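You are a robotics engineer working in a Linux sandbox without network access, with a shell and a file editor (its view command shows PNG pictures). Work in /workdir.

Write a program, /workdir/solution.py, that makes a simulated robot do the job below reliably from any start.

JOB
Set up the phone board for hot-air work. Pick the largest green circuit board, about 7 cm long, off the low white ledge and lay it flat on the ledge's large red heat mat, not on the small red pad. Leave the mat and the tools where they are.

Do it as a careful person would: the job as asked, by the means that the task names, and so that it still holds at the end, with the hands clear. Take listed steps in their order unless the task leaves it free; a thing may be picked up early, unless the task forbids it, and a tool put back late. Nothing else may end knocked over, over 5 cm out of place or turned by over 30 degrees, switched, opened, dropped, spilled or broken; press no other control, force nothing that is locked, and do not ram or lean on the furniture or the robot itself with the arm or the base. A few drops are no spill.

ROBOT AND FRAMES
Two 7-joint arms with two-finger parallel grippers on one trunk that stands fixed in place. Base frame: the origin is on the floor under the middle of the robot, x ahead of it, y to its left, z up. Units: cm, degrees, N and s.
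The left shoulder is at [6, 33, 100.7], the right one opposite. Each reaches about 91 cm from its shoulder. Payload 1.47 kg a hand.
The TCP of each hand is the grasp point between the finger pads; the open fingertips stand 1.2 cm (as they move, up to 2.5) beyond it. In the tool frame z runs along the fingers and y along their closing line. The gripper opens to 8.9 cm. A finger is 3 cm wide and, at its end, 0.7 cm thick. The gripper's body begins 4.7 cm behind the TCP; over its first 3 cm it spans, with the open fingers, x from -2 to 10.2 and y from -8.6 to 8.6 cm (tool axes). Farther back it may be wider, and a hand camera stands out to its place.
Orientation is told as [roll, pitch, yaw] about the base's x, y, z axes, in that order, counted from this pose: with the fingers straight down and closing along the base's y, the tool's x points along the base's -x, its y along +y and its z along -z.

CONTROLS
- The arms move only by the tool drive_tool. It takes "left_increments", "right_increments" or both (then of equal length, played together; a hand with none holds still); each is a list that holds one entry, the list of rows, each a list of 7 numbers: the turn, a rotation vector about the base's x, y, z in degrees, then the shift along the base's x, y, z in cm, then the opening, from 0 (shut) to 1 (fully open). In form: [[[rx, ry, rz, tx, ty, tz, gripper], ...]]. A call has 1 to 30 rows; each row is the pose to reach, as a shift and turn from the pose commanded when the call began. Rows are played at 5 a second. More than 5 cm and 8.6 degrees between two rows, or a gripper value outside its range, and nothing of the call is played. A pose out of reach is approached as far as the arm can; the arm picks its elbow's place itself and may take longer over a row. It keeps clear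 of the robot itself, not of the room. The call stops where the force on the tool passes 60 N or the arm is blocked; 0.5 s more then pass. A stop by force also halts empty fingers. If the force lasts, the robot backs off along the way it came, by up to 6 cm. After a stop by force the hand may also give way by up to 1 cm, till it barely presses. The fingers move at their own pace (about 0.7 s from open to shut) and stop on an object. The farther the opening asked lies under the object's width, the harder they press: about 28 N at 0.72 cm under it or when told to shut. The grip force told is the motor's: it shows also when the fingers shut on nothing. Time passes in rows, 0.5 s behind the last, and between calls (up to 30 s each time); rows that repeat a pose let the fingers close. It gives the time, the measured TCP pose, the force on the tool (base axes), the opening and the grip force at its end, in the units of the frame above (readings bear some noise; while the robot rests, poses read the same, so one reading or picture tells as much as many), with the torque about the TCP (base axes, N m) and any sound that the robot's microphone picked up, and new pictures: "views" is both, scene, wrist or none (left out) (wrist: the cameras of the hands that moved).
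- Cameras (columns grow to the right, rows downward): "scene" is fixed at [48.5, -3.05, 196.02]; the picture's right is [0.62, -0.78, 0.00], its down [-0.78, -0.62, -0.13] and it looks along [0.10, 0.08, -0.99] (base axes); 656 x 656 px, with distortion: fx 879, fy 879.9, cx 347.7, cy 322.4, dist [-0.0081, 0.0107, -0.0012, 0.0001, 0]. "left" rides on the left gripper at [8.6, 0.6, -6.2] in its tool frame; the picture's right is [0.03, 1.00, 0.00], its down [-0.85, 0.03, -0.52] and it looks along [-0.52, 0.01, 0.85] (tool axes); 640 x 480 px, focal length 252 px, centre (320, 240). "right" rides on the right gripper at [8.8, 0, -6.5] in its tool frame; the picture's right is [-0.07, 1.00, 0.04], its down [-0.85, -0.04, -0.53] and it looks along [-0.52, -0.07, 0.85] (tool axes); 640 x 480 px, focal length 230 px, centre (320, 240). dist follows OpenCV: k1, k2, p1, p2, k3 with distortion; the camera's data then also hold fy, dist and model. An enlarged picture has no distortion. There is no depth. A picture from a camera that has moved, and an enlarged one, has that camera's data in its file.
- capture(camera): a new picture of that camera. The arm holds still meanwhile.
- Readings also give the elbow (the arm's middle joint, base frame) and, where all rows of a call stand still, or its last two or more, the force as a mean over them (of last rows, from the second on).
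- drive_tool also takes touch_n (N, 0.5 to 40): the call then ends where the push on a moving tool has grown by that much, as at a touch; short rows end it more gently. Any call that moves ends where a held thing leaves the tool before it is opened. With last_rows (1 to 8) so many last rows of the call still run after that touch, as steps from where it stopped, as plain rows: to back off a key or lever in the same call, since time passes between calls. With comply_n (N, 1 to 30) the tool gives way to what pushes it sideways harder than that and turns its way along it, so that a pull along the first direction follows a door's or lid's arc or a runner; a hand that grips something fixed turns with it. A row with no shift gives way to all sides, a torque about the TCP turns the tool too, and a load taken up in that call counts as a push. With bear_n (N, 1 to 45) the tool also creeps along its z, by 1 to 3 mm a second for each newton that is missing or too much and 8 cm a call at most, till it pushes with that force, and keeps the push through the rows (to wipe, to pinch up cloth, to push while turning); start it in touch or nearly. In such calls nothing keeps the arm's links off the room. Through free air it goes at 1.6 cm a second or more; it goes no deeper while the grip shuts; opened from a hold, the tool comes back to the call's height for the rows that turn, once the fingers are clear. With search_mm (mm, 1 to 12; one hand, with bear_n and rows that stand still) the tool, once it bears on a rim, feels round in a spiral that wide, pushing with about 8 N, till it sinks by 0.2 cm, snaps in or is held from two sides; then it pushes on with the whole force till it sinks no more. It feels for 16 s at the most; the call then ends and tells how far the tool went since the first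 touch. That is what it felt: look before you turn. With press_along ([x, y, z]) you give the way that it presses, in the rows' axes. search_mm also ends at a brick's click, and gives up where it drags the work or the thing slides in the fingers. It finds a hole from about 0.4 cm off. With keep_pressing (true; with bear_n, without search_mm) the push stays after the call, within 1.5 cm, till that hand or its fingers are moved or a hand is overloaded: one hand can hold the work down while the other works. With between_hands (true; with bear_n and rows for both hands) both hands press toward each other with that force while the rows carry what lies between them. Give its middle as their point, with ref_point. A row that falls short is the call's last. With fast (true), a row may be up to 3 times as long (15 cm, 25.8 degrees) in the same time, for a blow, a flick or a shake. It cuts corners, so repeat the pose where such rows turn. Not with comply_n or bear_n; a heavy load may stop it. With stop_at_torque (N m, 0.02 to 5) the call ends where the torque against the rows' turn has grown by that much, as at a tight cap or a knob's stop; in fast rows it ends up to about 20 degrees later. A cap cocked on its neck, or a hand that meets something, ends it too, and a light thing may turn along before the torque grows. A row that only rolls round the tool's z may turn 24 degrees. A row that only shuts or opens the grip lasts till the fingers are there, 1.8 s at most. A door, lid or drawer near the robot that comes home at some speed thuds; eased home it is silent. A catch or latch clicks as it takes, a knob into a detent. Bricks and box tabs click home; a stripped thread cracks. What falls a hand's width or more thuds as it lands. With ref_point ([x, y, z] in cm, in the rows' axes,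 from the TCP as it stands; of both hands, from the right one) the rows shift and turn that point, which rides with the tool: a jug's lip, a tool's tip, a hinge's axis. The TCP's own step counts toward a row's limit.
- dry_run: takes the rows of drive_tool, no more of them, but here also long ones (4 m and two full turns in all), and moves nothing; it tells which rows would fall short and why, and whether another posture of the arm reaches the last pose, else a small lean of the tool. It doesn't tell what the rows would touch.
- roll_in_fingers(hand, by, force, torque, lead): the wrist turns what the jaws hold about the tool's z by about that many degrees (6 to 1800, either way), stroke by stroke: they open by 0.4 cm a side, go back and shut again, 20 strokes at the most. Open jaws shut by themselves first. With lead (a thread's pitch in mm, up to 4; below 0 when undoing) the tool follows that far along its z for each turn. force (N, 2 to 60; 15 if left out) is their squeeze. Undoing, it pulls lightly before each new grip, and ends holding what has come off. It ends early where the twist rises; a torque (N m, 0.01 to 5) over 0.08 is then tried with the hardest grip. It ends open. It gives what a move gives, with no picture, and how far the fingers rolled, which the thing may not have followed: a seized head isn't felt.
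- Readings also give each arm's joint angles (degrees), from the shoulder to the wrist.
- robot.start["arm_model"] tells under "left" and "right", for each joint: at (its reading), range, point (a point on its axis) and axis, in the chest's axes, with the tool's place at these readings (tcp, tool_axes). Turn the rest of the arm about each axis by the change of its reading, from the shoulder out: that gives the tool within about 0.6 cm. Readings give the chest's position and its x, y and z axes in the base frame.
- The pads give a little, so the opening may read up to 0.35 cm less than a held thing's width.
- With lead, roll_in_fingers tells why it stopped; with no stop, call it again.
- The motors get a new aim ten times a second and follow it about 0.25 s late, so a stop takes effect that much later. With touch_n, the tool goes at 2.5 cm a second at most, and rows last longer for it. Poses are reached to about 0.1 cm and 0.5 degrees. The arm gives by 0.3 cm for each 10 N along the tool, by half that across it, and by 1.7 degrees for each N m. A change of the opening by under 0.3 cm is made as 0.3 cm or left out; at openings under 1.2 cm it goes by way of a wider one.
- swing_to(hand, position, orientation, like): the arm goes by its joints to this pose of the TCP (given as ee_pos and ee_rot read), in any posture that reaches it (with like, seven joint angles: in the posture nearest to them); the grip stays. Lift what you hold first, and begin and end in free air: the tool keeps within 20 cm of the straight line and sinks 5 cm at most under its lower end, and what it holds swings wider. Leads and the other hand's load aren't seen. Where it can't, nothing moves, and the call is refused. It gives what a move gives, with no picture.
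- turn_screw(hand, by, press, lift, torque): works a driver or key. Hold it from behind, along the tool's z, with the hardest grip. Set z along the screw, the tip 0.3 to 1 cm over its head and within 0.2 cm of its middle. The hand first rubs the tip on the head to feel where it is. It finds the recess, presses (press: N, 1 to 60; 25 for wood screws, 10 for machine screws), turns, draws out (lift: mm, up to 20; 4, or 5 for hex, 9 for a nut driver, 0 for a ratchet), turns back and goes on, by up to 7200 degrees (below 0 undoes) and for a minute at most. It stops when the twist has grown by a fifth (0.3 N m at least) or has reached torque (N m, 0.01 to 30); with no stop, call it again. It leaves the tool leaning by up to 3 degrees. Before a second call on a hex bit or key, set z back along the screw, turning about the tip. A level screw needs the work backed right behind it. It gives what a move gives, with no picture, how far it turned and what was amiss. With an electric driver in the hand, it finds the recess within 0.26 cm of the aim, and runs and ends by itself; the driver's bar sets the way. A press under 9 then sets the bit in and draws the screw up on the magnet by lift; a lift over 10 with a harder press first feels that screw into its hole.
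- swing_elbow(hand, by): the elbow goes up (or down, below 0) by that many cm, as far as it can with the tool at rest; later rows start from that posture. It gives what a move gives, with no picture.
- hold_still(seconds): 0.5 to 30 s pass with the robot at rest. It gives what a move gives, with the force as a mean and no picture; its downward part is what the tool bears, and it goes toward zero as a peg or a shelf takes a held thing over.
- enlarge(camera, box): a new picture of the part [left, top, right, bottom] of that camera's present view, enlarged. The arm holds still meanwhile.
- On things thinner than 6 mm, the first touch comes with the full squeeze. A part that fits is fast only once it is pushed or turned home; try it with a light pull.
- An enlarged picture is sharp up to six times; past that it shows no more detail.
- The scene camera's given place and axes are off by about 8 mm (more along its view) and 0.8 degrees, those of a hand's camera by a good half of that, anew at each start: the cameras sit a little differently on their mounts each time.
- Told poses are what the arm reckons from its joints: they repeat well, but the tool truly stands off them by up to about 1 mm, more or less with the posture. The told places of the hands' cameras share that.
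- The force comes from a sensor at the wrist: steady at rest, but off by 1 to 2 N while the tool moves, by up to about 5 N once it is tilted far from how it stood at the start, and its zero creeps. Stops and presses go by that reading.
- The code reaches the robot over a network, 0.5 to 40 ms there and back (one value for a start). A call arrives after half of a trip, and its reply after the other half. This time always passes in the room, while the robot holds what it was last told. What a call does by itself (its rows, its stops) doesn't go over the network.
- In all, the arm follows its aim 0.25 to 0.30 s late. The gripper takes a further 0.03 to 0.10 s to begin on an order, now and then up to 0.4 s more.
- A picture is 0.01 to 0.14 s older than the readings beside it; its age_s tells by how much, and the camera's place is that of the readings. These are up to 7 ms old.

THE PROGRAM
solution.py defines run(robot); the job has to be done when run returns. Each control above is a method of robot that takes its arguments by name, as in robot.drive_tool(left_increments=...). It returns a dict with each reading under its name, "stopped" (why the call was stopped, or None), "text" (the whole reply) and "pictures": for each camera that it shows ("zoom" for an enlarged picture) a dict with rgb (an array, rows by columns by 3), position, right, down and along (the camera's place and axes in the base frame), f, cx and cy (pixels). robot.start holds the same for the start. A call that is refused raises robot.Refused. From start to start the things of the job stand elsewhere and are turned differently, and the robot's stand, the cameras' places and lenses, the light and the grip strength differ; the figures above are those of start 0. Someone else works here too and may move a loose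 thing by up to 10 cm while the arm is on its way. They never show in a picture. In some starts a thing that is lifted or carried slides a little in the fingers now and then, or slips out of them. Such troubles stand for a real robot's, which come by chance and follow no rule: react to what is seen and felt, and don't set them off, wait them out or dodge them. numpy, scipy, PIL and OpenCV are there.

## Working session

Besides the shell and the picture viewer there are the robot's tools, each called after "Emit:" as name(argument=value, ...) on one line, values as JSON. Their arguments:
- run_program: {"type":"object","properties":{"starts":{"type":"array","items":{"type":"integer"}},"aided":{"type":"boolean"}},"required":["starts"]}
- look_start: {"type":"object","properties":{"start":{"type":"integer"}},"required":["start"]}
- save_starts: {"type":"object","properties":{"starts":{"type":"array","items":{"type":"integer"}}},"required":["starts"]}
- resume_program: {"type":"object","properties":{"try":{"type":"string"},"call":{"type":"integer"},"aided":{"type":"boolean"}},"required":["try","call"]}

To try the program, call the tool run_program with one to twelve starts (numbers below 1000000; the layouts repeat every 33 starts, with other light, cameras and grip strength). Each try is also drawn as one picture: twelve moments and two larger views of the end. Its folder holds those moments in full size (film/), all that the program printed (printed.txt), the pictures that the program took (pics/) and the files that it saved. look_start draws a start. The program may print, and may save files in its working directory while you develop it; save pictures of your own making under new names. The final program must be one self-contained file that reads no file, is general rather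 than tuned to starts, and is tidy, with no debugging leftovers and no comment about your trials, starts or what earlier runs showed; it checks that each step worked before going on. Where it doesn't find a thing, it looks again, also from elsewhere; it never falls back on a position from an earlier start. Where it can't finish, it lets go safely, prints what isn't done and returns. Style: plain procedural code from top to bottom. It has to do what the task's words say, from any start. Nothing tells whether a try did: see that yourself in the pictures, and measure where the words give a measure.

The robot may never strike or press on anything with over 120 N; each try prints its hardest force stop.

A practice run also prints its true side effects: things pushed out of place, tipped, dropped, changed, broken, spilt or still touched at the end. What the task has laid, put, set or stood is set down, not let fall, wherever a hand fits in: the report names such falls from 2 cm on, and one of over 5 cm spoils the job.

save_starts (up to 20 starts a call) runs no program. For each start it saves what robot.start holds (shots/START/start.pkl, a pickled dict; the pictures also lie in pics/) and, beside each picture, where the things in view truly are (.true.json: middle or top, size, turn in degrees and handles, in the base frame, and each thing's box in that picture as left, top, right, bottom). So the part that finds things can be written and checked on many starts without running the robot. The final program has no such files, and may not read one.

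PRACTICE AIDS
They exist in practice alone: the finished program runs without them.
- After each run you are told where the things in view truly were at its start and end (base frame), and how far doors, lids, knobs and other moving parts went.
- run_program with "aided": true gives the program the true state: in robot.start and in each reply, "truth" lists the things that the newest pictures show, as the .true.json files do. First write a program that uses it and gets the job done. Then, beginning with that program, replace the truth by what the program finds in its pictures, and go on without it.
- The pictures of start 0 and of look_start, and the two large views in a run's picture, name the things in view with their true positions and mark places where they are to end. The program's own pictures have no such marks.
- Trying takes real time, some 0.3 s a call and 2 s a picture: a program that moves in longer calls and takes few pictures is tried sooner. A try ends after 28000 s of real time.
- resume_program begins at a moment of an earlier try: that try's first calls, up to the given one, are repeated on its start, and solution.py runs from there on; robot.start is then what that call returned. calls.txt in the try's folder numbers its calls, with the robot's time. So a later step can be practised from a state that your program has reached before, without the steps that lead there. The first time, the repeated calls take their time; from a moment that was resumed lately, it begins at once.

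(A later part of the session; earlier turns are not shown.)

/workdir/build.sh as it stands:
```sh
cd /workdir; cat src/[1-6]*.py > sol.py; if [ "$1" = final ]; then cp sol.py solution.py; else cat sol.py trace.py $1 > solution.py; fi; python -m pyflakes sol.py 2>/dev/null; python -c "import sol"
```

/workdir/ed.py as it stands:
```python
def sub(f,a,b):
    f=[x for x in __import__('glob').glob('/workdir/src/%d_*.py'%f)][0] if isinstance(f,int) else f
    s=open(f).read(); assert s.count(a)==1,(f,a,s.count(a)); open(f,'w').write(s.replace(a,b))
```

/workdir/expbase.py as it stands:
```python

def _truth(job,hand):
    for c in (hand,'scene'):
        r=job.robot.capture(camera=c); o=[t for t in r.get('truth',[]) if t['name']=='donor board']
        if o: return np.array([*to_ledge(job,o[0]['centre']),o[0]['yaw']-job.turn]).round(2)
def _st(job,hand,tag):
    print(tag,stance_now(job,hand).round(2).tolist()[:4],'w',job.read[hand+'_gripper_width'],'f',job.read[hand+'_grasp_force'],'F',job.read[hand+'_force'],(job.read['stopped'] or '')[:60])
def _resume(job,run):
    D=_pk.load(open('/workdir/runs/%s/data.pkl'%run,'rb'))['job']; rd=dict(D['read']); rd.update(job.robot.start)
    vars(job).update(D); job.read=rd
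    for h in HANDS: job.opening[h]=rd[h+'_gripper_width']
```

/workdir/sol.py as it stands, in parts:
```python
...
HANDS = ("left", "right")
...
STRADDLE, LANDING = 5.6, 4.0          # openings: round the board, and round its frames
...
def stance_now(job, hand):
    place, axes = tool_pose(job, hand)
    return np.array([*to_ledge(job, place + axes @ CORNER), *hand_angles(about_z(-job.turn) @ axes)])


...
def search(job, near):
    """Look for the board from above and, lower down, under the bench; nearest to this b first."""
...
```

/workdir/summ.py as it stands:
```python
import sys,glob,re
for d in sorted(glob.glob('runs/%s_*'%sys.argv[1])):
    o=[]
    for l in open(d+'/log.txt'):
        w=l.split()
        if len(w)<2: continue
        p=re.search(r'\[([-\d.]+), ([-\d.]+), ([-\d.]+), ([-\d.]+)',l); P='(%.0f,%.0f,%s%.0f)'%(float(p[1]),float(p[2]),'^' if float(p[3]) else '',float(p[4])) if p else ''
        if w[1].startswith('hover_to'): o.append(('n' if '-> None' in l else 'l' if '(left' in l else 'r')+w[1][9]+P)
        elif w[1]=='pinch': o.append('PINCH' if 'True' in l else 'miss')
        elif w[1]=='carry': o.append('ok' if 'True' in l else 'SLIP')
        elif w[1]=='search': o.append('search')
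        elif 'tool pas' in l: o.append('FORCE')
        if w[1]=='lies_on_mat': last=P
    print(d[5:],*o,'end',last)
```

Emit:
run_program(starts=[84,102,106,117,118])

```text
start 84: the program ran to its end; ended at 128 s after 70 calls; force stops 0; side effects: none; picture: runs/040_start84/film.png
truly, at the start (base frame, cm): donor board middle [67.5, -31.9, 73.5], turned 154.0 degrees; worn heat mat top [61.3, 30.1, 73.6], turned -51.0 degrees; blue port board middle [69.2, 21.2, 79.2], turned -28.0 degrees; SIM reader flex cable middle [70.3, 18.2, 79.2], turned 45.0 degrees; old toothbrush middle [67.8, 26.0, 74.3], turned -89.0 degrees; display label card middle [77.0, 16.5, 79.2], turned -16.0 degrees; camera bracket middle [75.2, 32.2, 79.4], turned -68.0 degrees; black SIM tray middle [79.5, 20.2, 79.2], turned 3.0 degrees; warmer dial middle [74.1, -9.7, 83.9], turned to 0.0 degrees (shut 0.0, open 270.0); blue SIM tray middle [81.2, 23.3, 79.2], turned -7.0 degrees; UV start key middle [79.3, -36.2, 87.8], slid to -0.0 (shut 0.0, open 0.2); white loudspeaker middle [82.8, 20.2, 79.3], turned 0.0 degrees; used paper wipe middle [77.7, 36.0, 79.2], its own corners [[74.9, 38.5, 79.2], [77.8, 32.2, 79.2], [80.5, 33.5, 79.2], [77.7, 39.8, 79.2]], 100% lying open; vibration motor middle [83.5, 18.7, 79.3], turned 15.0 degrees; silicone repair mat middle [81.9, 30.4, 79.1], turned -84.0 degrees; UV curing lamp middle [79.4, -32.4, 83.2], turned -84.0 degrees
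truly, at the end (base frame, cm): donor board middle [57.4, 33.5, 73.7], turned -174.0 degrees; worn heat mat top [61.3, 30.1, 73.6], turned -51.0 degrees; scratched circuit board middle [77.3, -45.2, 79.0], turned -76.0 degrees; blue port board middle [69.2, 21.2, 79.2], turned -28.0 degrees; buzzer module middle [71.4, 42.4, 79.4], turned -69.0 degrees; phone back cover middle [83.5, -51.5, 80.3], turned -84.0 degrees; UV start key middle [79.3, -36.2, 87.8], slid to -0.0 (shut 0.0, open 0.2); keypad phone middle [83.5, -51.5, 79.5], turned -84.0 degrees; SIM reader flex cable middle [70.3, 18.2, 79.2], turned 45.0 degrees; headphone jack board middle [71.6, 45.7, 79.2], turned -33.0 degrees; camera bracket middle [75.2, 32.2, 79.4], turned -68.0 degrees; cracked screen middle [85.4, -59.4, 79.6], turned -84.0 degrees; cracked smartphone middle [85.4, -59.4, 79.1], turned -84.0 degrees; new phone cell middle [82.8, -42.8, 79.1], turned 6.0 degrees; used paper wipe middle [77.7, 36.0, 79.2], its own corners [[74.9, 38.5, 79.2], [77.8, 32.2, 79.2], [80.5, 33.5, 79.2], [77.7, 39.8, 79.2]], 100% lying open; side key board middle [75.0, 45.5, 79.2], turned -51.0 degrees
truly, parts that move: warmer dial turns from 0 (shut) to 270 (open) degrees: 0 at the start, 0 to 0 on the way, 0 at the end; UV start key slides from 0 (shut) to 2 (open) mm: -0 at the start, -0 to -0 on the way, -0 at the end; warmer power switch turns from 0 (shut) to 24 (open) degrees: -0 at the start, -0 to -0 on the way, -0 at the end; charger power switch turns from 0 (shut) to 24 (open) degrees: -0 at the start, -0 to -0 on the way, -0 at the end
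The board lies flat on the large red mat.

start 102: the program ran to its end; ended at 134 s after 71 calls; force stops 1, the hardest at 60 N; side effects: none; picture: runs/040_start102/film.png
truly, at the start (base frame, cm): donor board middle [48.9, -36.3, 73.3], turned -129.0 degrees; worn heat mat top [50.4, 10.3, 73.3], turned -110.0 degrees; warmer dial middle [57.9, -27.2, 83.7], turned to 0.0 degrees (shut 0.0, open 270.0); warmer power switch middle [58.8, -22.8, 83.8], turned to -0.0 degrees (shut 0.0, open 24.0); opened phone middle [54.8, -18.8, 79.0], turned -95.0 degrees; UV start key middle [57.8, -54.2, 87.6], slid to -0.0 (shut 0.0, open 0.2); blue port board middle [59.0, 4.0, 78.9], turned -39.0 degrees; UV curing lamp middle [58.6, -50.5, 83.0], turned -95.0 degrees; charger power switch middle [68.1, -37.1, 80.5], turned to -0.0 degrees (shut 0.0, open 24.0); SIM reader flex cable middle [59.4, 0.9, 79.0], turned 34.0 degrees; screen warmer middle [70.1, -23.0, 83.9], turned -95.0 degrees; clear wrapper film middle [49.7, -21.3, 73.3], its own corners [[46.2, -18.3, 73.8], [47.1, -25.1, 73.1], [53.2, -24.4, 73.1], [52.4, -17.5, 73.8]], 100% lying open; old toothbrush middle [50.2, 2.6, 74.0], turned -148.0 degrees; precision screwdriver middle [43.0, -16.2, 74.0], turned -156.0 degrees; camera bracket middle [67.0, 13.7, 79.1], turned -79.0 degrees; cell charger middle [73.6, -39.2, 80.6], turned -95.0 degrees
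truly, at the end (base frame, cm): donor board middle [48.7, 12.8, 73.5], turned 177.0 degrees; worn heat mat top [50.4, 10.3, 73.3], turned -110.0 degrees; old toothbrush middle [50.2, 2.6, 74.0], turned -148.0 degrees; blue port board middle [59.0, 4.0, 78.9], turned -39.0 degrees; SIM reader flex cable middle [59.4, 0.9, 79.0], turned 34.0 degrees; camera bracket middle [67.0, 13.7, 79.1], turned -79.0 degrees; display label card middle [65.7, -2.0, 78.9], turned -27.0 degrees; phone back cover middle [59.0, -70.1, 80.0], turned -95.0 degrees; scratched circuit board middle [57.3, -63.0, 78.7], turned -116.0 degrees; red laminating pad middle [51.1, -12.8, 73.4], turned -74.0 degrees; keypad phone middle [59.0, -70.1, 79.2], turned -95.0 degrees; black SIM tray middle [68.9, 1.1, 79.0], turned -8.0 degrees; precision screwdriver middle [43.0, -16.2, 74.0], turned -156.0 degrees; used paper wipe middle [70.2, 16.9, 79.0], its own corners [[67.9, 19.9, 78.9], [69.5, 13.2, 78.9], [72.4, 13.9, 78.9], [70.8, 20.6, 78.9]], 100% lying open; cracked screen middle [59.3, -78.1, 79.3], turned -95.0 degrees; cracked smartphone middle [59.3, -78.1, 78.9], turned -95.0 degrees
truly, parts that move: warmer dial turns from 0 (shut) to 270 (open) degrees: 0 at the start, 0 to 0 on the way, 0 at the end; warmer power switch turns from 0 (shut) to 24 (open) degrees: -0 at the start, -0 to -0 on the way, -0 at the end; UV start key slides from 0 (shut) to 2 (open) mm: -0 at the start, -0 to -0 on the way, -0 at the end; charger power switch turns from 0 (shut) to 24 (open) degrees: -0 at the start, -0 to -0 on the way, -0 at the end
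The board lies flat on the large red mat.

start 106: the program ran to its end; ended at 148 s after 81 calls; force stops 0; side effects: none; picture: runs/040_start106/film.png
truly, at the start (base frame, cm): donor board middle [66.7, 16.7, 73.7], turned -125.0 degrees; worn heat mat top [23.3, 65.1, 73.7], turned -33.0 degrees; precision screwdriver middle [40.8, 36.6, 74.4], turned -110.0 degrees; opened phone middle [50.7, 41.4, 79.4], turned -41.0 degrees; SIM reader flex cable middle [40.0, 60.3, 79.4], turned 80.0 degrees; red laminating pad middle [43.9, 44.9, 73.8], turned -28.0 degrees; blue port board middle [37.4, 62.2, 79.3], turned 7.0 degrees; warmer power switch middle [56.5, 43.3, 84.2], turned to -0.0 degrees (shut 0.0, open 24.0); clear wrapper film middle [49.1, 37.9, 73.7], its own corners [[44.5, 37.5, 74.2], [50.0, 33.3, 73.5], [53.8, 38.3, 73.5], [48.2, 42.4, 74.3]], 100% lying open; warmer dial middle [59.0, 39.6, 84.1], turned to 0.0 degrees (shut 0.0, open 270.0); display label card middle [46.4, 62.8, 79.3], turned 19.0 degrees; old toothbrush middle [30.8, 63.3, 74.4], turned -70.0 degrees; black SIM tray middle [46.4, 67.2, 79.4], turned 38.0 degrees; screen warmer middle [64.6, 51.3, 84.3], turned -49.0 degrees; vibration motor middle [50.5, 68.2, 79.4], turned 50.0 degrees; white loudspeaker middle [49.1, 69.0, 79.4], turned 35.0 degrees
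truly, at the end (base frame, cm): donor board middle [20.1, 65.2, 73.9], turned 162.0 degrees; worn heat mat top [23.3, 65.1, 73.7], turned -33.0 degrees; buzzer module middle [27.0, 80.8, 79.6], turned -34.0 degrees; old toothbrush middle [30.8, 63.3, 74.4], turned -70.0 degrees; headphone jack board middle [25.3, 83.6, 79.3], turned 2.0 degrees; port cover middle [26.1, 84.9, 79.4], turned 88.0 degrees; blue port board middle [37.4, 62.2, 79.3], turned 7.0 degrees; hot-air gun middle [11.5, 91.9, 86.9], turned 41.0 degrees; camera bracket middle [36.0, 74.6, 79.5], turned -33.0 degrees; side key board middle [28.3, 85.4, 79.3], turned -16.0 degrees; cracked screen glass middle [30.7, 85.3, 79.9], turned 51.0 degrees; SIM reader flex cable middle [40.0, 60.3, 79.4], turned 80.0 degrees; used paper wipe middle [35.9, 79.1, 79.4], its own corners [[32.1, 79.6, 79.3], [38.1, 76.1, 79.3], [39.6, 78.7, 79.3], [33.7, 82.2, 79.3]], 100% lying open; steel connector bracket middle [34.0, 83.0, 79.4], turned 47.0 degrees; touch flex cable middle [33.0, 84.0, 79.3], turned 85.0 degrees; slim screwdriver middle [31.1, 86.0, 79.6], turned -5.0 degrees
truly, parts that move: warmer power switch turns from 0 (shut) to 24 (open) degrees: -0 at the start, -0 to -0 on the way, -0 at the end; warmer dial turns from 0 (shut) to 270 (open) degrees: 0 at the start, 0 to 0 on the way, 0 at the end; UV start key slides from 0 (shut) to 2 (open) mm: -0 at the start, -0 to -0 on the way, -0 at the end; charger power switch turns from 0 (shut) to 24 (open) degrees: -0 at the start, -0 to -0 on the way, -0 at the end
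The board lies flat on the large red mat.

start 117: the program ran to its end; ended at 113 s after 58 calls; force stops 0; side effects: none; picture: runs/040_start117/film.png
truly, at the start (base frame, cm): donor board middle [67.5, -31.9, 73.5], turned 154.0 degrees; worn heat mat top [61.3, 30.1, 73.6], turned -51.0 degrees; blue port board middle [69.2, 21.2, 79.2], turned -28.0 degrees; SIM reader flex cable middle [70.3, 18.2, 79.2], turned 45.0 degrees; old toothbrush middle [67.8, 26.0, 74.3], turned -89.0 degrees; precision screwdriver middle [57.5, -1.7, 74.2], turned -144.0 degrees; cracked screen middle [85.4, -59.4, 79.6], turned -84.0 degrees; red laminating pad middle [64.8, 3.2, 73.6], turned -63.0 degrees; cracked smartphone middle [85.4, -59.4, 79.1], turned -84.0 degrees; camera bracket middle [75.2, 32.2, 79.4], turned -68.0 degrees; display label card middle [77.0, 16.5, 79.2], turned -16.0 degrees; opened phone middle [69.6, -2.0, 79.3], turned -84.0 degrees; phone back cover middle [83.5, -51.5, 80.3], turned -84.0 degrees; buzzer module middle [71.4, 42.4, 79.4], turned -69.0 degrees; scratched circuit board middle [77.3, -45.2, 79.0], turned -76.0 degrees; keypad phone middle [83.5, -51.5, 79.5], turned -84.0 degrees
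truly, at the end (base frame, cm): donor board middle [57.4, 32.7, 73.7], turned -173.0 degrees; worn heat mat top [61.3, 30.1, 73.6], turned -51.0 degrees; blue port board middle [69.2, 21.2, 79.2], turned -28.0 degrees; buzzer module middle [71.4, 42.4, 79.4], turned -69.0 degrees; SIM reader flex cable middle [70.3, 18.2, 79.2], turned 45.0 degrees; camera bracket middle [75.2, 32.2, 79.4], turned -68.0 degrees; headphone jack board middle [71.6, 45.7, 79.2], turned -33.0 degrees; used paper wipe middle [77.7, 36.0, 79.2], its own corners [[74.9, 38.5, 79.2], [77.8, 32.2, 79.2], [80.5, 33.5, 79.2], [77.7, 39.8, 79.2]], 100% lying open; side key board middle [75.0, 45.5, 79.2], turned -51.0 degrees; scratched circuit board middle [77.3, -45.2, 79.0], turned -76.0 degrees; cracked screen glass middle [76.9, 44.0, 79.7], turned 16.0 degrees; hot-air gun middle [65.0, 60.4, 86.8], turned 6.0 degrees; steel connector bracket middle [78.4, 40.2, 79.3], turned 12.0 degrees; touch flex cable middle [78.1, 41.6, 79.2], turned 50.0 degrees; UV start key middle [79.3, -36.2, 87.8], slid to -0.0 (shut 0.0, open 0.2); slim screwdriver middle [77.7, 44.3, 79.4], turned -40.0 degrees
truly, parts that move: warmer power switch turns from 0 (shut) to 24 (open) degrees: -0 at the start, -0 to -0 on the way, -0 at the end; warmer dial turns from 0 (shut) to 270 (open) degrees: 0 at the start, 0 to 0 on the way, 0 at the end; UV start key slides from 0 (shut) to 2 (open) mm: -0 at the start, -0 to -0 on the way, -0 at the end; charger power switch turns from 0 (shut) to 24 (open) degrees: -0 at the start, -0 to -0 on the way, -0 at the end
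The board lies flat on the large red mat.

start 118: the program ran to its end; ended at 114 s after 70 calls; force stops 0; side effects: none; picture: runs/040_start118/film.png
truly, at the start (base frame, cm): donor board middle [57.6, -27.9, 72.5], turned -172.0 degrees; worn heat mat top [62.9, 21.2, 72.6], turned -154.0 degrees; old toothbrush middle [57.4, 15.7, 73.3], turned 169.0 degrees; blue port board middle [75.3, 12.5, 78.2], turned -38.0 degrees; SIM reader flex cable middle [75.8, 9.4, 78.3], turned 38.0 degrees; camera bracket middle [83.2, 22.2, 78.4], turned -78.0 degrees; buzzer module middle [81.4, 33.0, 78.4], turned -79.0 degrees; display label card middle [82.1, 6.5, 78.2], turned -26.0 degrees; used paper wipe middle [86.4, 25.5, 78.3], its own corners [[84.1, 28.5, 78.2], [85.8, 21.8, 78.2], [88.7, 22.5, 78.2], [87.0, 29.2, 78.2]], 100% lying open; headphone jack board middle [82.2, 36.2, 78.2], turned -43.0 degrees; black SIM tray middle [85.2, 9.6, 78.2], turned -7.0 degrees; red laminating pad middle [67.6, -4.0, 72.7], turned -73.0 degrees; blue SIM tray middle [87.5, 12.3, 78.2], turned -17.0 degrees; steel connector bracket middle [87.8, 29.5, 78.3], turned 2.0 degrees; precision screwdriver middle [59.5, -7.8, 73.3], turned -155.0 degrees; side key board middle [85.5, 35.3, 78.2], turned -61.0 degrees
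truly, at the end (base frame, cm): donor board middle [60.9, 19.9, 72.8], turned -163.0 degrees; worn heat mat top [62.9, 21.2, 72.6], turned -154.0 degrees; old toothbrush middle [57.4, 15.7, 73.3], turned 169.0 degrees; blue port board middle [75.3, 12.5, 78.2], turned -38.0 degrees; SIM reader flex cable middle [75.8, 9.4, 78.3], turned 38.0 degrees; scratched circuit board middle [69.9, -54.3, 78.0], turned -101.0 degrees; UV start key middle [74.6, -45.7, 86.8], slid to -0.0 (shut 0.0, open 0.2); camera bracket middle [83.2, 22.2, 78.4], turned -78.0 degrees; buzzer module middle [81.4, 33.0, 78.4], turned -79.0 degrees; display label card middle [82.1, 6.5, 78.2], turned -26.0 degrees; headphone jack board middle [82.2, 36.2, 78.2], turned -43.0 degrees; red laminating pad middle [67.6, -4.0, 72.7], turned -73.0 degrees; used paper wipe middle [86.4, 25.5, 78.3], its own corners [[84.1, 28.5, 78.2], [85.8, 21.8, 78.2], [88.7, 22.5, 78.2], [87.0, 29.2, 78.2]], 100% lying open; black SIM tray middle [85.2, 9.6, 78.2], turned -7.0 degrees; UV curing lamp middle [75.4, -42.0, 82.3], turned -94.0 degrees; phone back cover middle [76.0, -61.6, 79.3], turned -94.0 degrees
truly, parts that move: warmer power switch turns from 0 (shut) to 24 (open) degrees: -0 at the start, -0 to -0 on the way, -0 at the end; warmer dial turns from 0 (shut) to 270 (open) degrees: 0 at the start, 0 to 0 on the way, 0 at the end; UV start key slides from 0 (shut) to 2 (open) mm: -0 at the start, -0 to -0 on the way, -0 at the end; charger power switch turns from 0 (shut) to 24 (open) degrees: -0 at the start, -0 to -0 on the way, -0 at the end
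The board lies flat on the large red mat.
```

```bash
cd /workdir && python summ.py 040
```

```text
040_start102 np(14,-31,-126) rs(14,-31,-126) rp(11,-32,-124) PINCH SLIP lp(8,-29,118) PINCH SLIP lp(7,-29,118) FORCE PINCH ok end (9,17,-178)
040_start106 np(13,-30,-166) ls(13,-30,-166) rp(9,-31,-166) PINCH SLIP lp(9,-30,-177) miss lp(4,-31,-178) PINCH ok end (9,37,122)
040_start117 np(13,-38,147) rs(13,-38,147) rp(10,-39,147) PINCH ok lp(7,-24,151) PINCH ok end (10,26,-180)
040_start118 rp(6,-23,-168) PINCH ok lp(6,-12,179) PINCH SLIP lp(6,-7,-175) PINCH SLIP lp(6,15,-162) PINCH SLIP end (6,25,-159)
040_start84 np(14,-38,147) rs(14,-38,147) rp(10,-39,147) PINCH ok lp(7,-24,149) PINCH SLIP lp(6,18,175) PINCH ok end (10,28,-180)
```

```bash
cd /workdir && grep -B4 -A3 "tool pas" runs/040_start102/log.txt | cut -c1-150; grep -A7 -m1 hover_to_slide runs/040_start102/log.txt | cut -c1-150; echo; grep -B5 -A2 "pinch left -> False" runs/040_start106/log.txt | cut -c1-150; cat expbase.py > exp18.py && cat >> exp18.py <<'E'
def get_bearings(job):
    _resume(job,open('/workdir/which').read().strip())
    h=min(HANDS,key=lambda h:stance_now(job,h)[2]); return search(job,stance_now(job,h)[1])
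E
sh build.sh exp18.py; echo 036_start117 > which
```

```text
103.5 hover_to_pinch [7.3, -28.9, -0.0, 117.7, -0.0, 0.0] 5.60 left -> (left [7.5, -29.7, 0.0, -62.3, 30.0, 0.0] None) 
103.5 face_in  -> [7.4, -29.0, -0.0, 118.0, 0.0, 0.0] 
108.1 drive left -> : the force on the tool chan w 5.60/5.66 f 0.1 at [7.61, -29.75, -0.27] F [-0.  0.  0.]
111.2 drive left -> : the held thing left the to w 2.70/4.52 f 0.4 at [7.74, -29.95, -0.13] F [-1.  2.  2.]
113.5 drive left -> : the force on the tool pass w 2.70/3.67 f 0.4 at [7.89, -30.23, 0.04] F [-1.  1.  2.]
116.9 drive left -> None w 2.70/3.28 f 16.5 at [8.13, -30.38, 0.04] F [-3.  5. 14.]
116.9 pinch left -> True 
123.6 carry left [4][10.8, 17.3, 1.5, 0.0, 30.0, 0.0] -> True f 16.0
 35.3 hover_to_slide [14.1, -31.3, 0.0, -126.0, 0.0, 0.0] arr -> (right [17.2, -34.6, 0.3, 5.0, 50.0, 90.0] [-3.8, -0.8, 0.0]) 
 35.3 board_in  -> (0.75 [13.8, -31.3, 0.0, -124.5, 0.0, 0.0]) shot 4
 40.9 drive right -> ): the force on the tool cha w 0.00/0.00 f 22.6 at [17.22, -34.58, 0.47] F [ 0. -0.  1.]
 43.5 drive right -> None w 0.00/0.00 f 22.6 at [15.5, -35.06, 0.52] F [ 1. -1.  5.]
 46.1 drive right -> None w 0.00/0.00 f 22.7 at [13.66, -35.44, 0.56] F [ 3. -1.  7.]
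 48.2 board_in  -> (0.77 [10.7, -31.7, 0.0, -124.5, 0.0, 0.0]) shot 5
 56.7 hover_to_pinch [10.7, -31.7, 0.0, -124.5, 0.0, 0.0] 4.00 left -> (right [11.0, -31.5, 0.0, 55.5, 30.0, 0.0] None) 
 56.7 board_in  -> (0.79 [11.0, -31.8, 0.0, -126.0, 0.0, 0.0]) shot 6

102.5 drive left -> : the force on the tool chan w 5.60/5.55 f 0.0 at [9.97, -29.67, -0.46] F [-1.  0.  2.]
104.5 drive left -> : the held thing left the to w 2.70/5.01 f 0.1 at [9.91, -29.77, -0.41] F [-1. -0.  3.]
107.1 drive left -> : the held thing left the to w 2.70/3.96 f 0.2 at [10.01, -29.81, -0.27] F [-1.  1.  1.]
111.1 drive left -> : the held thing left the to w 2.70/2.73 f 0.2 at [10.06, -29.91, -0.19] F [-0.  0.  1.]
113.5 drive left -> None w 2.70/2.73 f 0.2 at [10.21, -30.14, -0.22] F [-2. -0. 15.]
113.5 pinch left -> False 
117.4 face_in  -> [3.7, -31.3, -0.0, -177.8, -0.0, 0.0] 
119.8 hover_to_pinch [3.7, -31.3, -0.0, -177.8, -0.0, 0.0] 4.00 left -> (left [4.5, -31.4, 0.0, 2.2, 30.0, 0.0] None) 
```

Emit:
resume_program(try="036_start117", call=29)

```text
start 117: the program ran to its end; ended at 153 s after 51 calls; force stops 0; side effects: none; picture: runs/041_start117/film.png
truly, at the start (base frame, cm): donor board middle [67.5, -31.9, 73.5], turned 154.0 degrees; worn heat mat top [61.3, 30.1, 73.6], turned -51.0 degrees; blue port board middle [69.2, 21.2, 79.2], turned -28.0 degrees; SIM reader flex cable middle [70.3, 18.2, 79.2], turned 45.0 degrees; old toothbrush middle [67.8, 26.0, 74.3], turned -89.0 degrees; precision screwdriver middle [57.5, -1.7, 74.2], turned -144.0 degrees; cracked screen middle [85.4, -59.4, 79.6], turned -84.0 degrees; red laminating pad middle [64.8, 3.2, 73.6], turned -63.0 degrees; cracked smartphone middle [85.4, -59.4, 79.1], turned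 -84.0 degrees; camera bracket middle [75.2, 32.2, 79.4], turned -68.0 degrees; display label card middle [77.0, 16.5, 79.2], turned -16.0 degrees; opened phone middle [69.6, -2.0, 79.3], turned -84.0 degrees; phone back cover middle [83.5, -51.5, 80.3], turned -84.0 degrees; buzzer module middle [71.4, 42.4, 79.4], turned -69.0 degrees; scratched circuit board middle [77.3, -45.2, 79.0], turned -76.0 degrees; keypad phone middle [83.5, -51.5, 79.5], turned -84.0 degrees
truly, at the end (base frame, cm): donor board middle [57.4, 33.5, 73.7], turned -175.0 degrees; worn heat mat top [61.3, 30.1, 73.6], turned -51.0 degrees; blue port board middle [69.2, 21.2, 79.2], turned -28.0 degrees; buzzer module middle [71.4, 42.4, 79.4], turned -69.0 degrees; SIM reader flex cable middle [70.3, 18.2, 79.2], turned 45.0 degrees; headphone jack board middle [71.6, 45.7, 79.2], turned -33.0 degrees; camera bracket middle [75.2, 32.2, 79.4], turned -68.0 degrees; used paper wipe middle [77.7, 36.0, 79.2], its own corners [[74.9, 38.5, 79.2], [77.8, 32.2, 79.2], [80.5, 33.5, 79.2], [77.7, 39.8, 79.2]], 100% lying open; side key board middle [75.0, 45.5, 79.2], turned -51.0 degrees; hot-air gun middle [65.0, 60.4, 86.8], turned 6.0 degrees; scratched circuit board middle [77.3, -45.2, 79.0], turned -76.0 degrees; cracked screen glass middle [76.9, 44.0, 79.7], turned 16.0 degrees; steel connector bracket middle [78.4, 40.2, 79.3], turned 12.0 degrees; touch flex cable middle [78.1, 41.6, 79.2], turned 50.0 degrees; slim screwdriver middle [77.7, 44.3, 79.4], turned -40.0 degrees; UV start key middle [79.3, -36.2, 87.8], slid to -0.0 (shut 0.0, open 0.2)
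truly, parts that move: UV start key slides from 0 (shut) to 2 (open) mm: -0 at the start, -0 to -0 on the way, -0 at the end; warmer dial turns from 0 (shut) to 270 (open) degrees: 0 at the start, 0 to 0 on the way, 0 at the end; charger power switch turns from 0 (shut) to 24 (open) degrees: -0 at the start, -0 to -0 on the way, -0 at the end; warmer power switch turns from 0 (shut) to 24 (open) degrees: -0 at the start, -0 to -0 on the way, -0 at the end
The board lies flat on the large red mat.
```

```bash
cd /workdir && python summ.py 041; grep -v hover_to_pinch runs/041_*/log.txt | head -14 | cut -c1-150; grep -n -m8 capture runs/036_start106/calls.txt | cut -d' ' -f1,2 | tr '\n' ' '; echo 036_start106 > which
```

```text
041_start117 search np(20,-35,153) rs(20,-35,153) rp(10,-35,152) PINCH ok lp(7,-23,160) PINCH ok end (10,28,178)
 55.7 board_in  -> (0.31 [19.5, -33.3, 0.0, 60.0, 0.0, 0.0]) shot 0
 59.7 board_in  -> (0.45 [20.0, -34.7, 0.0, 153.0, 0.0, 0.0]) shot 1
 59.7 search -37.23 -> [20.0, -34.7, 0.0, 153.0, 0.0, 0.0] 
 69.1 hover_to_slide [20.0, -34.7, 0.0, 153.0, 0.0, 0.0] arr -> (right [17.3, -36.3, 0.3, 5.0, 50.0, 90.0] [-9.8, 0.0, 0.0]) 
 69.1 board_in  -> (0.51 [19.7, -34.6, 0.0, 153.0, 0.0, 0.0]) shot 2
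 74.4 drive right -> ): the force on the tool cha w 0.00/0.00 f 23.1 at [17.35, -36.26, 0.66] F [ 0. -0.  1.]
 78.9 drive right -> None w 0.00/0.00 f 22.6 at [12.53, -36.29, 0.63] F [1. 0. 4.]
 83.5 drive right -> None w 0.00/0.00 f 22.4 at [7.68, -36.23, 0.63] F [1. 0. 3.]
 85.6 board_in  -> (0.72 [9.9, -34.6, 0.0, 151.5, 0.0, 0.0]) shot 3
 94.7 board_in  -> (0.76 [10.2, -34.9, 0.0, 153.0, 0.0, 0.0]) shot 4
100.1 drive right -> ): the force on the tool cha w 4.00/4.00 f 0.1 at [10.81, -35.39, 0.14] F [0. 0. 0.]
104.7 drive right -> None w 2.70/3.28 f 17.2 at [11.11, -35.26, 0.16] F [-2. -0. 16.]
104.7 pinch right -> True 
108.6 carry right [4][7.7, -23.7, 1.5, -20.0, 30.0, 0.0] -> True f 17.2
5:5 11.2 8:8 16.3 11:11 19.8 14:14 22.2 19:19 38.6 25:25 51.5 28:28 54.9 33:33 63.2 
```

```bash
cd /workdir && python - <<'E'
from ed import sub
sub(6,'opening = STRADDLE if misses % 4 == 1 else LANDING','opening = STRADDLE if misses % 5 == 3 else LANDING')
sub(6,'plan = misses % 4 < 3 and','plan = misses % 5 < 4 and')
E
cp -r src src_bak41; sh build.sh exp18.py; grep "92.7 s" runs/036_start118/calls.txt | cut -c1-40;  grep "41.0 s" runs/036_start84/calls.txt | cut -c1-40
```

```text
54 92.7 s drive_tool
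55 92.7 s capture
22 41.0 s drive_tool
```

Emit:
resume_program(try="036_start106", call=25)

```text
start 106: the program ran to its end; ended at 289 s after 160 calls; force stops 0; side effects: none; picture: runs/042_start106/film.png
truly, at the start (base frame, cm): donor board middle [66.7, 16.7, 73.7], turned -125.0 degrees; worn heat mat top [23.3, 65.1, 73.7], turned -33.0 degrees; precision screwdriver middle [40.8, 36.6, 74.4], turned -110.0 degrees; opened phone middle [50.7, 41.4, 79.4], turned -41.0 degrees; SIM reader flex cable middle [40.0, 60.3, 79.4], turned 80.0 degrees; red laminating pad middle [43.9, 44.9, 73.8], turned -28.0 degrees; blue port board middle [37.4, 62.2, 79.3], turned 7.0 degrees; warmer power switch middle [56.5, 43.3, 84.2], turned to -0.0 degrees (shut 0.0, open 24.0); clear wrapper film middle [49.1, 37.9, 73.7], its own corners [[44.5, 37.5, 74.2], [50.0, 33.3, 73.5], [53.8, 38.3, 73.5], [48.2, 42.4, 74.3]], 100% lying open; warmer dial middle [59.0, 39.6, 84.1], turned to 0.0 degrees (shut 0.0, open 270.0); display label card middle [46.4, 62.8, 79.3], turned 19.0 degrees; old toothbrush middle [30.8, 63.3, 74.4], turned -70.0 degrees; black SIM tray middle [46.4, 67.2, 79.4], turned 38.0 degrees; screen warmer middle [64.6, 51.3, 84.3], turned -49.0 degrees; vibration motor middle [50.5, 68.2, 79.4], turned 50.0 degrees; white loudspeaker middle [49.1, 69.0, 79.4], turned 35.0 degrees
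truly, at the end (base frame, cm): donor board middle [20.3, 65.3, 73.9], turned 162.0 degrees; worn heat mat top [23.3, 65.1, 73.7], turned -33.0 degrees; buzzer module middle [27.0, 80.8, 79.6], turned -34.0 degrees; old toothbrush middle [30.8, 63.3, 74.4], turned -70.0 degrees; headphone jack board middle [25.3, 83.6, 79.3], turned 2.0 degrees; port cover middle [26.1, 84.9, 79.4], turned 88.0 degrees; blue port board middle [37.4, 62.2, 79.3], turned 7.0 degrees; camera bracket middle [36.0, 74.6, 79.5], turned -33.0 degrees; hot-air gun middle [11.5, 91.9, 86.9], turned 41.0 degrees; side key board middle [28.3, 85.4, 79.3], turned -16.0 degrees; SIM reader flex cable middle [40.0, 60.3, 79.4], turned 80.0 degrees; cracked screen glass middle [30.7, 85.3, 79.9], turned 51.0 degrees; used paper wipe middle [35.9, 79.1, 79.4], its own corners [[32.1, 79.6, 79.3], [38.1, 76.1, 79.3], [39.6, 78.7, 79.3], [33.7, 82.2, 79.3]], 100% lying open; steel connector bracket middle [34.0, 83.0, 79.4], turned 47.0 degrees; touch flex cable middle [33.0, 84.0, 79.3], turned 85.0 degrees; slim screwdriver middle [31.1, 86.0, 79.6], turned -5.0 degrees
truly, parts that move: warmer power switch turns from 0 (shut) to 24 (open) degrees: -0 at the start, -0 to -0 on the way, -0 at the end; warmer dial turns from 0 (shut) to 270 (open) degrees: 0 at the start, 0 to 0 on the way, 0 at the end; UV start key slides from 0 (shut) to 2 (open) mm: -0 at the start, -0 to -0 on the way, -0 at the end; charger power switch turns from 0 (shut) to 24 (open) degrees: -0 at the start, -0 to -0 on the way, -0 at the end
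The board lies flat on the large red mat.
```

```bash
cd /workdir && python summ.py 042 | cut -c1-400; grep -v hover_to_pinch runs/042_*/log.txt | head -10 | cut -c1-150; echo 036_start118 > which
```

```text
042_start106 search np(19,-30,-170) ls(19,-30,-170) np(19,-32,-164) ls(19,-32,-164) np(19,-31,-172) ls(19,-31,-172) np(19,-31,-160) ls(19,-31,-160) np(19,-31,-177) ls(19,-31,-177) search np(19,-30,-170) ls(19,-30,-170) np(19,-32,0) ls(19,-32,0) np(19,-30,-156) ls(19,-30,-156) np(19,-32,-160) ls(19,-32,-160) np(19,-31,-177) ls(19,-31,-177) search np(19,-30,-170) ls(19,-30,-170) np(19,-32,-162) ls(1
 54.0 board_in  -> (0.34 [3.4, -0.7, 0.0, 10.5, 0.0, 0.0]) shot 0
 57.2 board_in  -> (0.29 [18.5, -31.8, 0.0, -73.5, 0.0, 0.0]) shot 1
 60.5 board_in  -> (0.24 [7.3, 1.8, 0.0, 37.5, 0.0, 0.0]) shot 2
 63.7 board_in  -> (0.37 [19.3, -30.1, 0.0, -169.5, 0.0, 0.0]) shot 3
 63.7 search -29.81 -> [19.3, -30.1, 0.0, -169.5, 0.0, 0.0] 
 70.3 hover_to_slide [19.3, -30.1, 0.0, -169.5, 0.0, 0.0] arr -> (left [17.2, -27.5, 0.3, -5.0, 50.0, -90.0] [-9.8, 0.0, 0.0]) 
 70.3 board_in  -> (0.45 [18.9, -31.7, 0.0, -163.5, 0.0, 0.0]) shot 4
 74.0 hover_to_slide [18.9, -31.7, 0.0, -163.5, 0.0, 0.0] arr -> (left [17.0, -28.9, 0.3, -5.0, 50.0, -90.0] [-9.8, 1.5, 0.0]) 
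 74.0 board_in  -> (0.49 [19.4, -30.9, 0.0, -172.5, 0.0, 0.0]) shot 5
 77.7 hover_to_slide [19.4, -30.9, 0.0, -172.5, 0.0, 0.0] arr -> (left [17.0, -29.0, 0.3, -5.0, 50.0, -90.0] [-9.8, 0.8, 0.0]) 
```

```bash
cd /workdir && ls && wc -l src/* && cat build.sh && cat src/1*.py src/2*.py
```

```text
base.py
build.sh
dbg.py
dev.py
e.py
ed.py
exp.py
exp10.py
exp11.py
exp12.py
exp13.py
exp14.py
exp15.py
exp16.py
exp17.py
exp18.py
exp2.py
exp3.py
exp4.py
exp5.py
exp6.py
exp7.py
exp8.py
exp9.py
expbase.py
g1.py
m1.png
m2.png
mont.py
pics
pl.py
runs
shots
sol.py
solution.py
src
src_bak16
src_bak32
src_bak35
src_bak41
start0
summ.py
t1.py
t10.py
t11.py
t12.py
t13.py
t14.py
t15.py
t2.py
t3.py
t4.py
t5.py
t6.py
t7.py
t8.py
t9.py
tab.py
trace.py
which
  154 src/1_head.py
   82 src/2_motion.py
  144 src/3_see.py
  239 src/4_map.py
  163 src/5_plan.py
  288 src/6_act.py
 1070 total
cd /workdir; cat src/[1-6]*.py > sol.py; if [ "$1" = final ]; then cp sol.py solution.py; else cat sol.py trace.py $1 > solution.py; fi; python -m pyflakes sol.py 2>/dev/null; python -c "import sol"
"""Lay the largest circuit board of the white ledge flat on the large red heat mat.

The board's rim is too thin to hold. So the hand leans, bears on the board's margins
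with the low corners of its pads, and pinches the raised shield frames between them.
Where there is no room for that, the shut fingers first slide the board into the open.

A hand's stance is (a, b, height, heading, lean, roll): where those corners are, which
way the fingers point over the ledge, how far they lean from upright, and how far the
hand is rolled about them. In the ledge's frame a runs in from the front edge, b along
it to the left, and the height counts from its top. The board's place is (a, b, height,
yaw, pitch, roll). Lengths are in cm, angles in degrees, forces in N.
"""
from types import SimpleNamespace

import cv2
import numpy as np
from scipy import ndimage, optimize
from scipy.spatial.transform import Rotation

HANDS = ("left", "right")
OTHER = {"left": "right", "right": "left"}
SIDE = {"left": 1, "right": -1}

FINGERS_DOWN = np.diag([-1.0, 1.0, -1.0])
FULL_OPEN = 8.89
CORNER = np.array([-1.5, 0.0, 2.40])  # the pads' low corners in a pinch, tool axes
ARM_REACH = 64.9                      # shoulder to wrist
WRIST_BACK, WRIST_ASIDE = 24.7, 7.6   # the wrist from the TCP
UPPER_HAND = [((7.3, 11.3), (-1.7, 1.7), (-10.3, -6.7)), ((-5.9, -3.4), (-2.5, 2.5), (-12.8, -8.8)),
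              ((-4.0, 4.0), (-5.3, 5.3), (-30.0, -8.0))]

LEDGE_GUESS = (55.0, 0.0, 72.5)       # only aims the first look; the ledge is then measured
BENCH_LIP = (3.7, 5.5)                # underside and top of the bench over the ledge
FELT_HEADROOM = 5.2                   # stands for that underside where the fingers feel for it, with no margin
JUT_HEIGHT, GEAR_HEIGHT = 6.5, 17.0   # tops of what lies on the bench's edge and stands behind it
PAD_HEIGHT, TOOL_HEIGHT = 0.7, 2.0    # tops of what lies on the ledge
SHIELDS = np.array([-0.8, 0.15, 0])   # the middle of the frames where they are widest, board axes
FACE_HEIGHT = 0.35                    # of the parts on the board
BOARD_OUTLINE = np.array([(-3.35, 2.15), (3.35, 2.15), (3.35, -0.3), (2.5, -0.5),
                          (2.5, -2.15), (-2.8, -2.15), (-2.8, -0.6), (-3.35, 0.0)])
FRAMES_OUTLINE = np.array([(-2.55, 1.8), (3.15, 1.7), (3.15, -0.45), (0.5, -0.45),
                           (0.5, -1.55), (-2.05, -1.55), (-2.05, -0.45), (-2.55, -0.45)])

SKIM, HOVER, TRAVEL = 0.8, 2.8, 7.0   # heights of the fingers
LANE = 6.5                            # how far in from the front edge the hands go along the ledge
STRADDLE, LANDING = 5.6, 4.0          # openings: round the board, and round its frames
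SQUEEZE, SHUT = 2.7, 0.0              # openings: to hold the frames, and to slide the board
MAT_MARGIN = 4.0                      # of the board's middle from the mat's edges

CELL = 0.25                           # the map of the ledge
DEEP, ALONG = np.arange(-4, 32, CELL), np.arange(-80, 80, CELL)
UNSEEN, WHITE, RED, THING = range(4)


class GiveUp(Exception):
    """The job can't go on."""


# ---------------------------------------------------------------- geometry

def about_z(degrees):
    return Rotation.from_euler("z", degrees, degrees=True).as_matrix()


def wrap(degrees):
    return (degrees + 180.0) % 360.0 - 180.0


def tip_beyond(opening):
    """How far the fingertips stand beyond the TCP: they swing on 5.5 cm links."""
    return np.sqrt(5.5 ** 2 - (opening / 2 - 0.9) ** 2) - 3.0


def to_base(job, points):
    return np.asarray(points, float) @ about_z(job.turn).T + job.origin


def to_ledge(job, points):
    return (np.asarray(points, float) - job.origin) @ about_z(job.turn)


def hand_axes(heading, lean, roll):
    """Tool axes of a leaning hand; unless it is rolled, its camera is on the high side."""
    return Rotation.from_euler("ZYZ", [heading + 180, lean, roll], degrees=True).as_matrix() @ FINGERS_DOWN


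def hand_angles(axes):
    heading, lean, roll = Rotation.from_matrix(axes @ FINGERS_DOWN).as_euler("ZYZ", degrees=True)
    return wrap(heading - 180), lean, roll


def board_axes(board):
    return Rotation.from_euler("ZYX", board[3:], degrees=True).as_matrix()


def levelled(board):
    return board * [1, 1, 0, 1, 0, 0]


def propped(board):
    """Whether the board is tilted or held up by something under it."""
    return np.hypot(*board[4:]) > 4 or board[2] > 0.7


def moved_with(stance, board, place):
    """The stance that goes with the board when that comes to another place."""
    turn = board_axes(place) @ board_axes(board).T
    return np.array([*(place[:3] + turn @ (stance - board)[:3]), *hand_angles(turn @ hand_axes(*stance[3:]))])


def tool_pose(job, hand):
    turn = Rotation.from_euler("xyz", job.read[hand + "_ee_rot"], degrees=True)
    return np.array(job.read[hand + "_ee_pos"]), turn.as_matrix() @ FINGERS_DOWN


def stance_pose(job, stance):
    axes = about_z(job.turn) @ hand_axes(*stance[3:])
    return to_base(job, stance[:3]) - axes @ CORNER, axes


def stance_now(job, hand):
    place, axes = tool_pose(job, hand)
    return np.array([*to_ledge(job, place + axes @ CORNER), *hand_angles(about_z(-job.turn) @ axes)])


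def raised(stance, height):
    return stance + np.array([0, 0, height, 0, 0, 0])


def drawn_back(stance):
    """The stance from which the fingers come in along their own length."""
    along = hand_axes(*stance[3:])[:, 2]
    return raised(stance, SKIM) + [*(along / along[2] * (HOVER - SKIM)), 0, 0, 0]


def shoulder(job, hand):
    point = np.array(job.read["arm_model"][hand]["point"][0])
    return to_ledge(job, job.read["chest position"] + point @ np.array(job.read["chest axes"]))


def bearing(job, hand, a, b):
    """The heading that points straight away from the hand's shoulder."""
    root = shoulder(job, hand)
    return np.degrees(np.arctan2(b - root[1], a - root[0]))


def spare_reach(job, hand, points, angles):
    """How much farther the arm could stretch, with the pads' corners at these points."""
    axes = hand_axes(*angles)
    span = np.asarray(points) - axes @ (CORNER + [0, 0, WRIST_BACK]) - shoulder(job, hand)
    across = np.linalg.norm(span @ axes[:, :2], axis=-1)
    return ARM_REACH - np.hypot(span @ axes[:, 2], across - WRIST_ASIDE)


# ---------------------------------------------------------------- motion

def increments(hand, rows):
    rows = [[float(v) for v in row[:6]] + [float(np.clip(row[6] / FULL_OPEN, 0, 1))] for row in rows]
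    return {hand + "_increments": [rows]}


def drive(job, hand, rows, **options):
    """Play rows, their opening in cm, with one hand; gives why they were stopped, or None."""
    job.read.update(job.robot.drive_tool(**increments(hand, rows), **options))
    job.opening[hand] = rows[-1][6]
    return job.read["stopped"]


def row_to(job, hand, stance):
    place, axes = tool_pose(job, hand)
    goal, goal_axes = stance_pose(job, stance)
    return [*Rotation.from_matrix(goal_axes @ axes.T).as_rotvec(degrees=True), *(goal - place), job.opening[hand]]


def move(job, hand, stances, step=3.0, **options):
    """Go through these stances in straight lines; gives why it was stopped, or None."""
    path = [stance_now(job, hand)]
    for stance in stances:
        change = stance - path[-1]
        count = max(np.linalg.norm(change[:3]), abs(change[3:]).sum() / 2.5, 0.01) / step
        path += list(np.linspace(path[-1], stance, int(np.ceil(count)) + 1)[1:])
    for first in range(1, len(path), 29):
        rows = [row_to(job, hand, stance) for stance in path[first:first + 29]]
        stopped = drive(job, hand, rows + rows[-1:], **options)
        if stopped:
            return stopped
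    return None


def can_follow(job, hand, stances):
    """Whether the arm, from its present posture, gets through these stances."""
    legs = zip([stance_now(job, hand)] + stances, stances)
    rows = [row_to(job, hand, stance) for leg in legs for stance in np.linspace(*leg, 4)[1:]]
    return hand + " hand would fall short" not in job.robot.dry_run(**increments(hand, rows))


def free_way(job, hand, goal):
    """An empty hand's way to a stance: over the tools and in front of the bench."""
    start = stance_now(job, hand)
    if np.linalg.norm((goal - start) / [2, 2, 2, 10, 10, 10]) < 1:
        return [goal]
    return [np.array([min(end[0], LANE), end[1], max(end[2], TRAVEL), *end[3:]]) for end in (start, goal)] + [goal]


def travel(job, hand, goal, opening):
    """Take an empty hand to a stance; gives whether it got there. Shut fingers rise before they open."""
    way = free_way(job, hand, goal)
    if job.opening[hand] == SHUT:
        move(job, hand, way[:1])
    job.opening[hand] = opening
    move(job, hand, way)
    return np.linalg.norm((goal - stance_now(job, hand)) / [1, 1, 1, 5, 5, 5]) < 1


def holds(job, hand):
    return (job.opening[hand] == SQUEEZE and job.read[hand + "_grasp_force"] > 5
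            and SQUEEZE + 0.15 < job.read[hand + "_gripper_width"] < 4.6)


def ready_hand(job, hand):
    """Swing a hand, high over the ledge, to mid-range wrist joints with its camera outward."""
    place = to_ledge(job, tool_pose(job, hand)[0])
    for back, aside, height in ((0, 0, 24), (0, 8, 28), (8, 0, 28), (8, 14, 32), (-6, 0, 32)):
        a, b = place[0] - back, place[1] + SIDE[hand] * aside
        goal, axes = stance_pose(job, [a, b, height, bearing(job, hand, a, b), 10, 0])
        angles = Rotation.from_matrix(axes @ FINGERS_DOWN).as_euler("xyz", degrees=True)
        try:
            job.read.update(job.robot.swing_to(hand=hand, position=goal.tolist(), orientation=angles.tolist(),
                                               like=[*job.read[hand + "_joint angles"][:4], 0, 50, 0]))
        except job.robot.Refused:
            continue
        if not job.read["stopped"]:
            return
    raise GiveUp("the %s hand can't turn its camera to the ledge" % hand)
```

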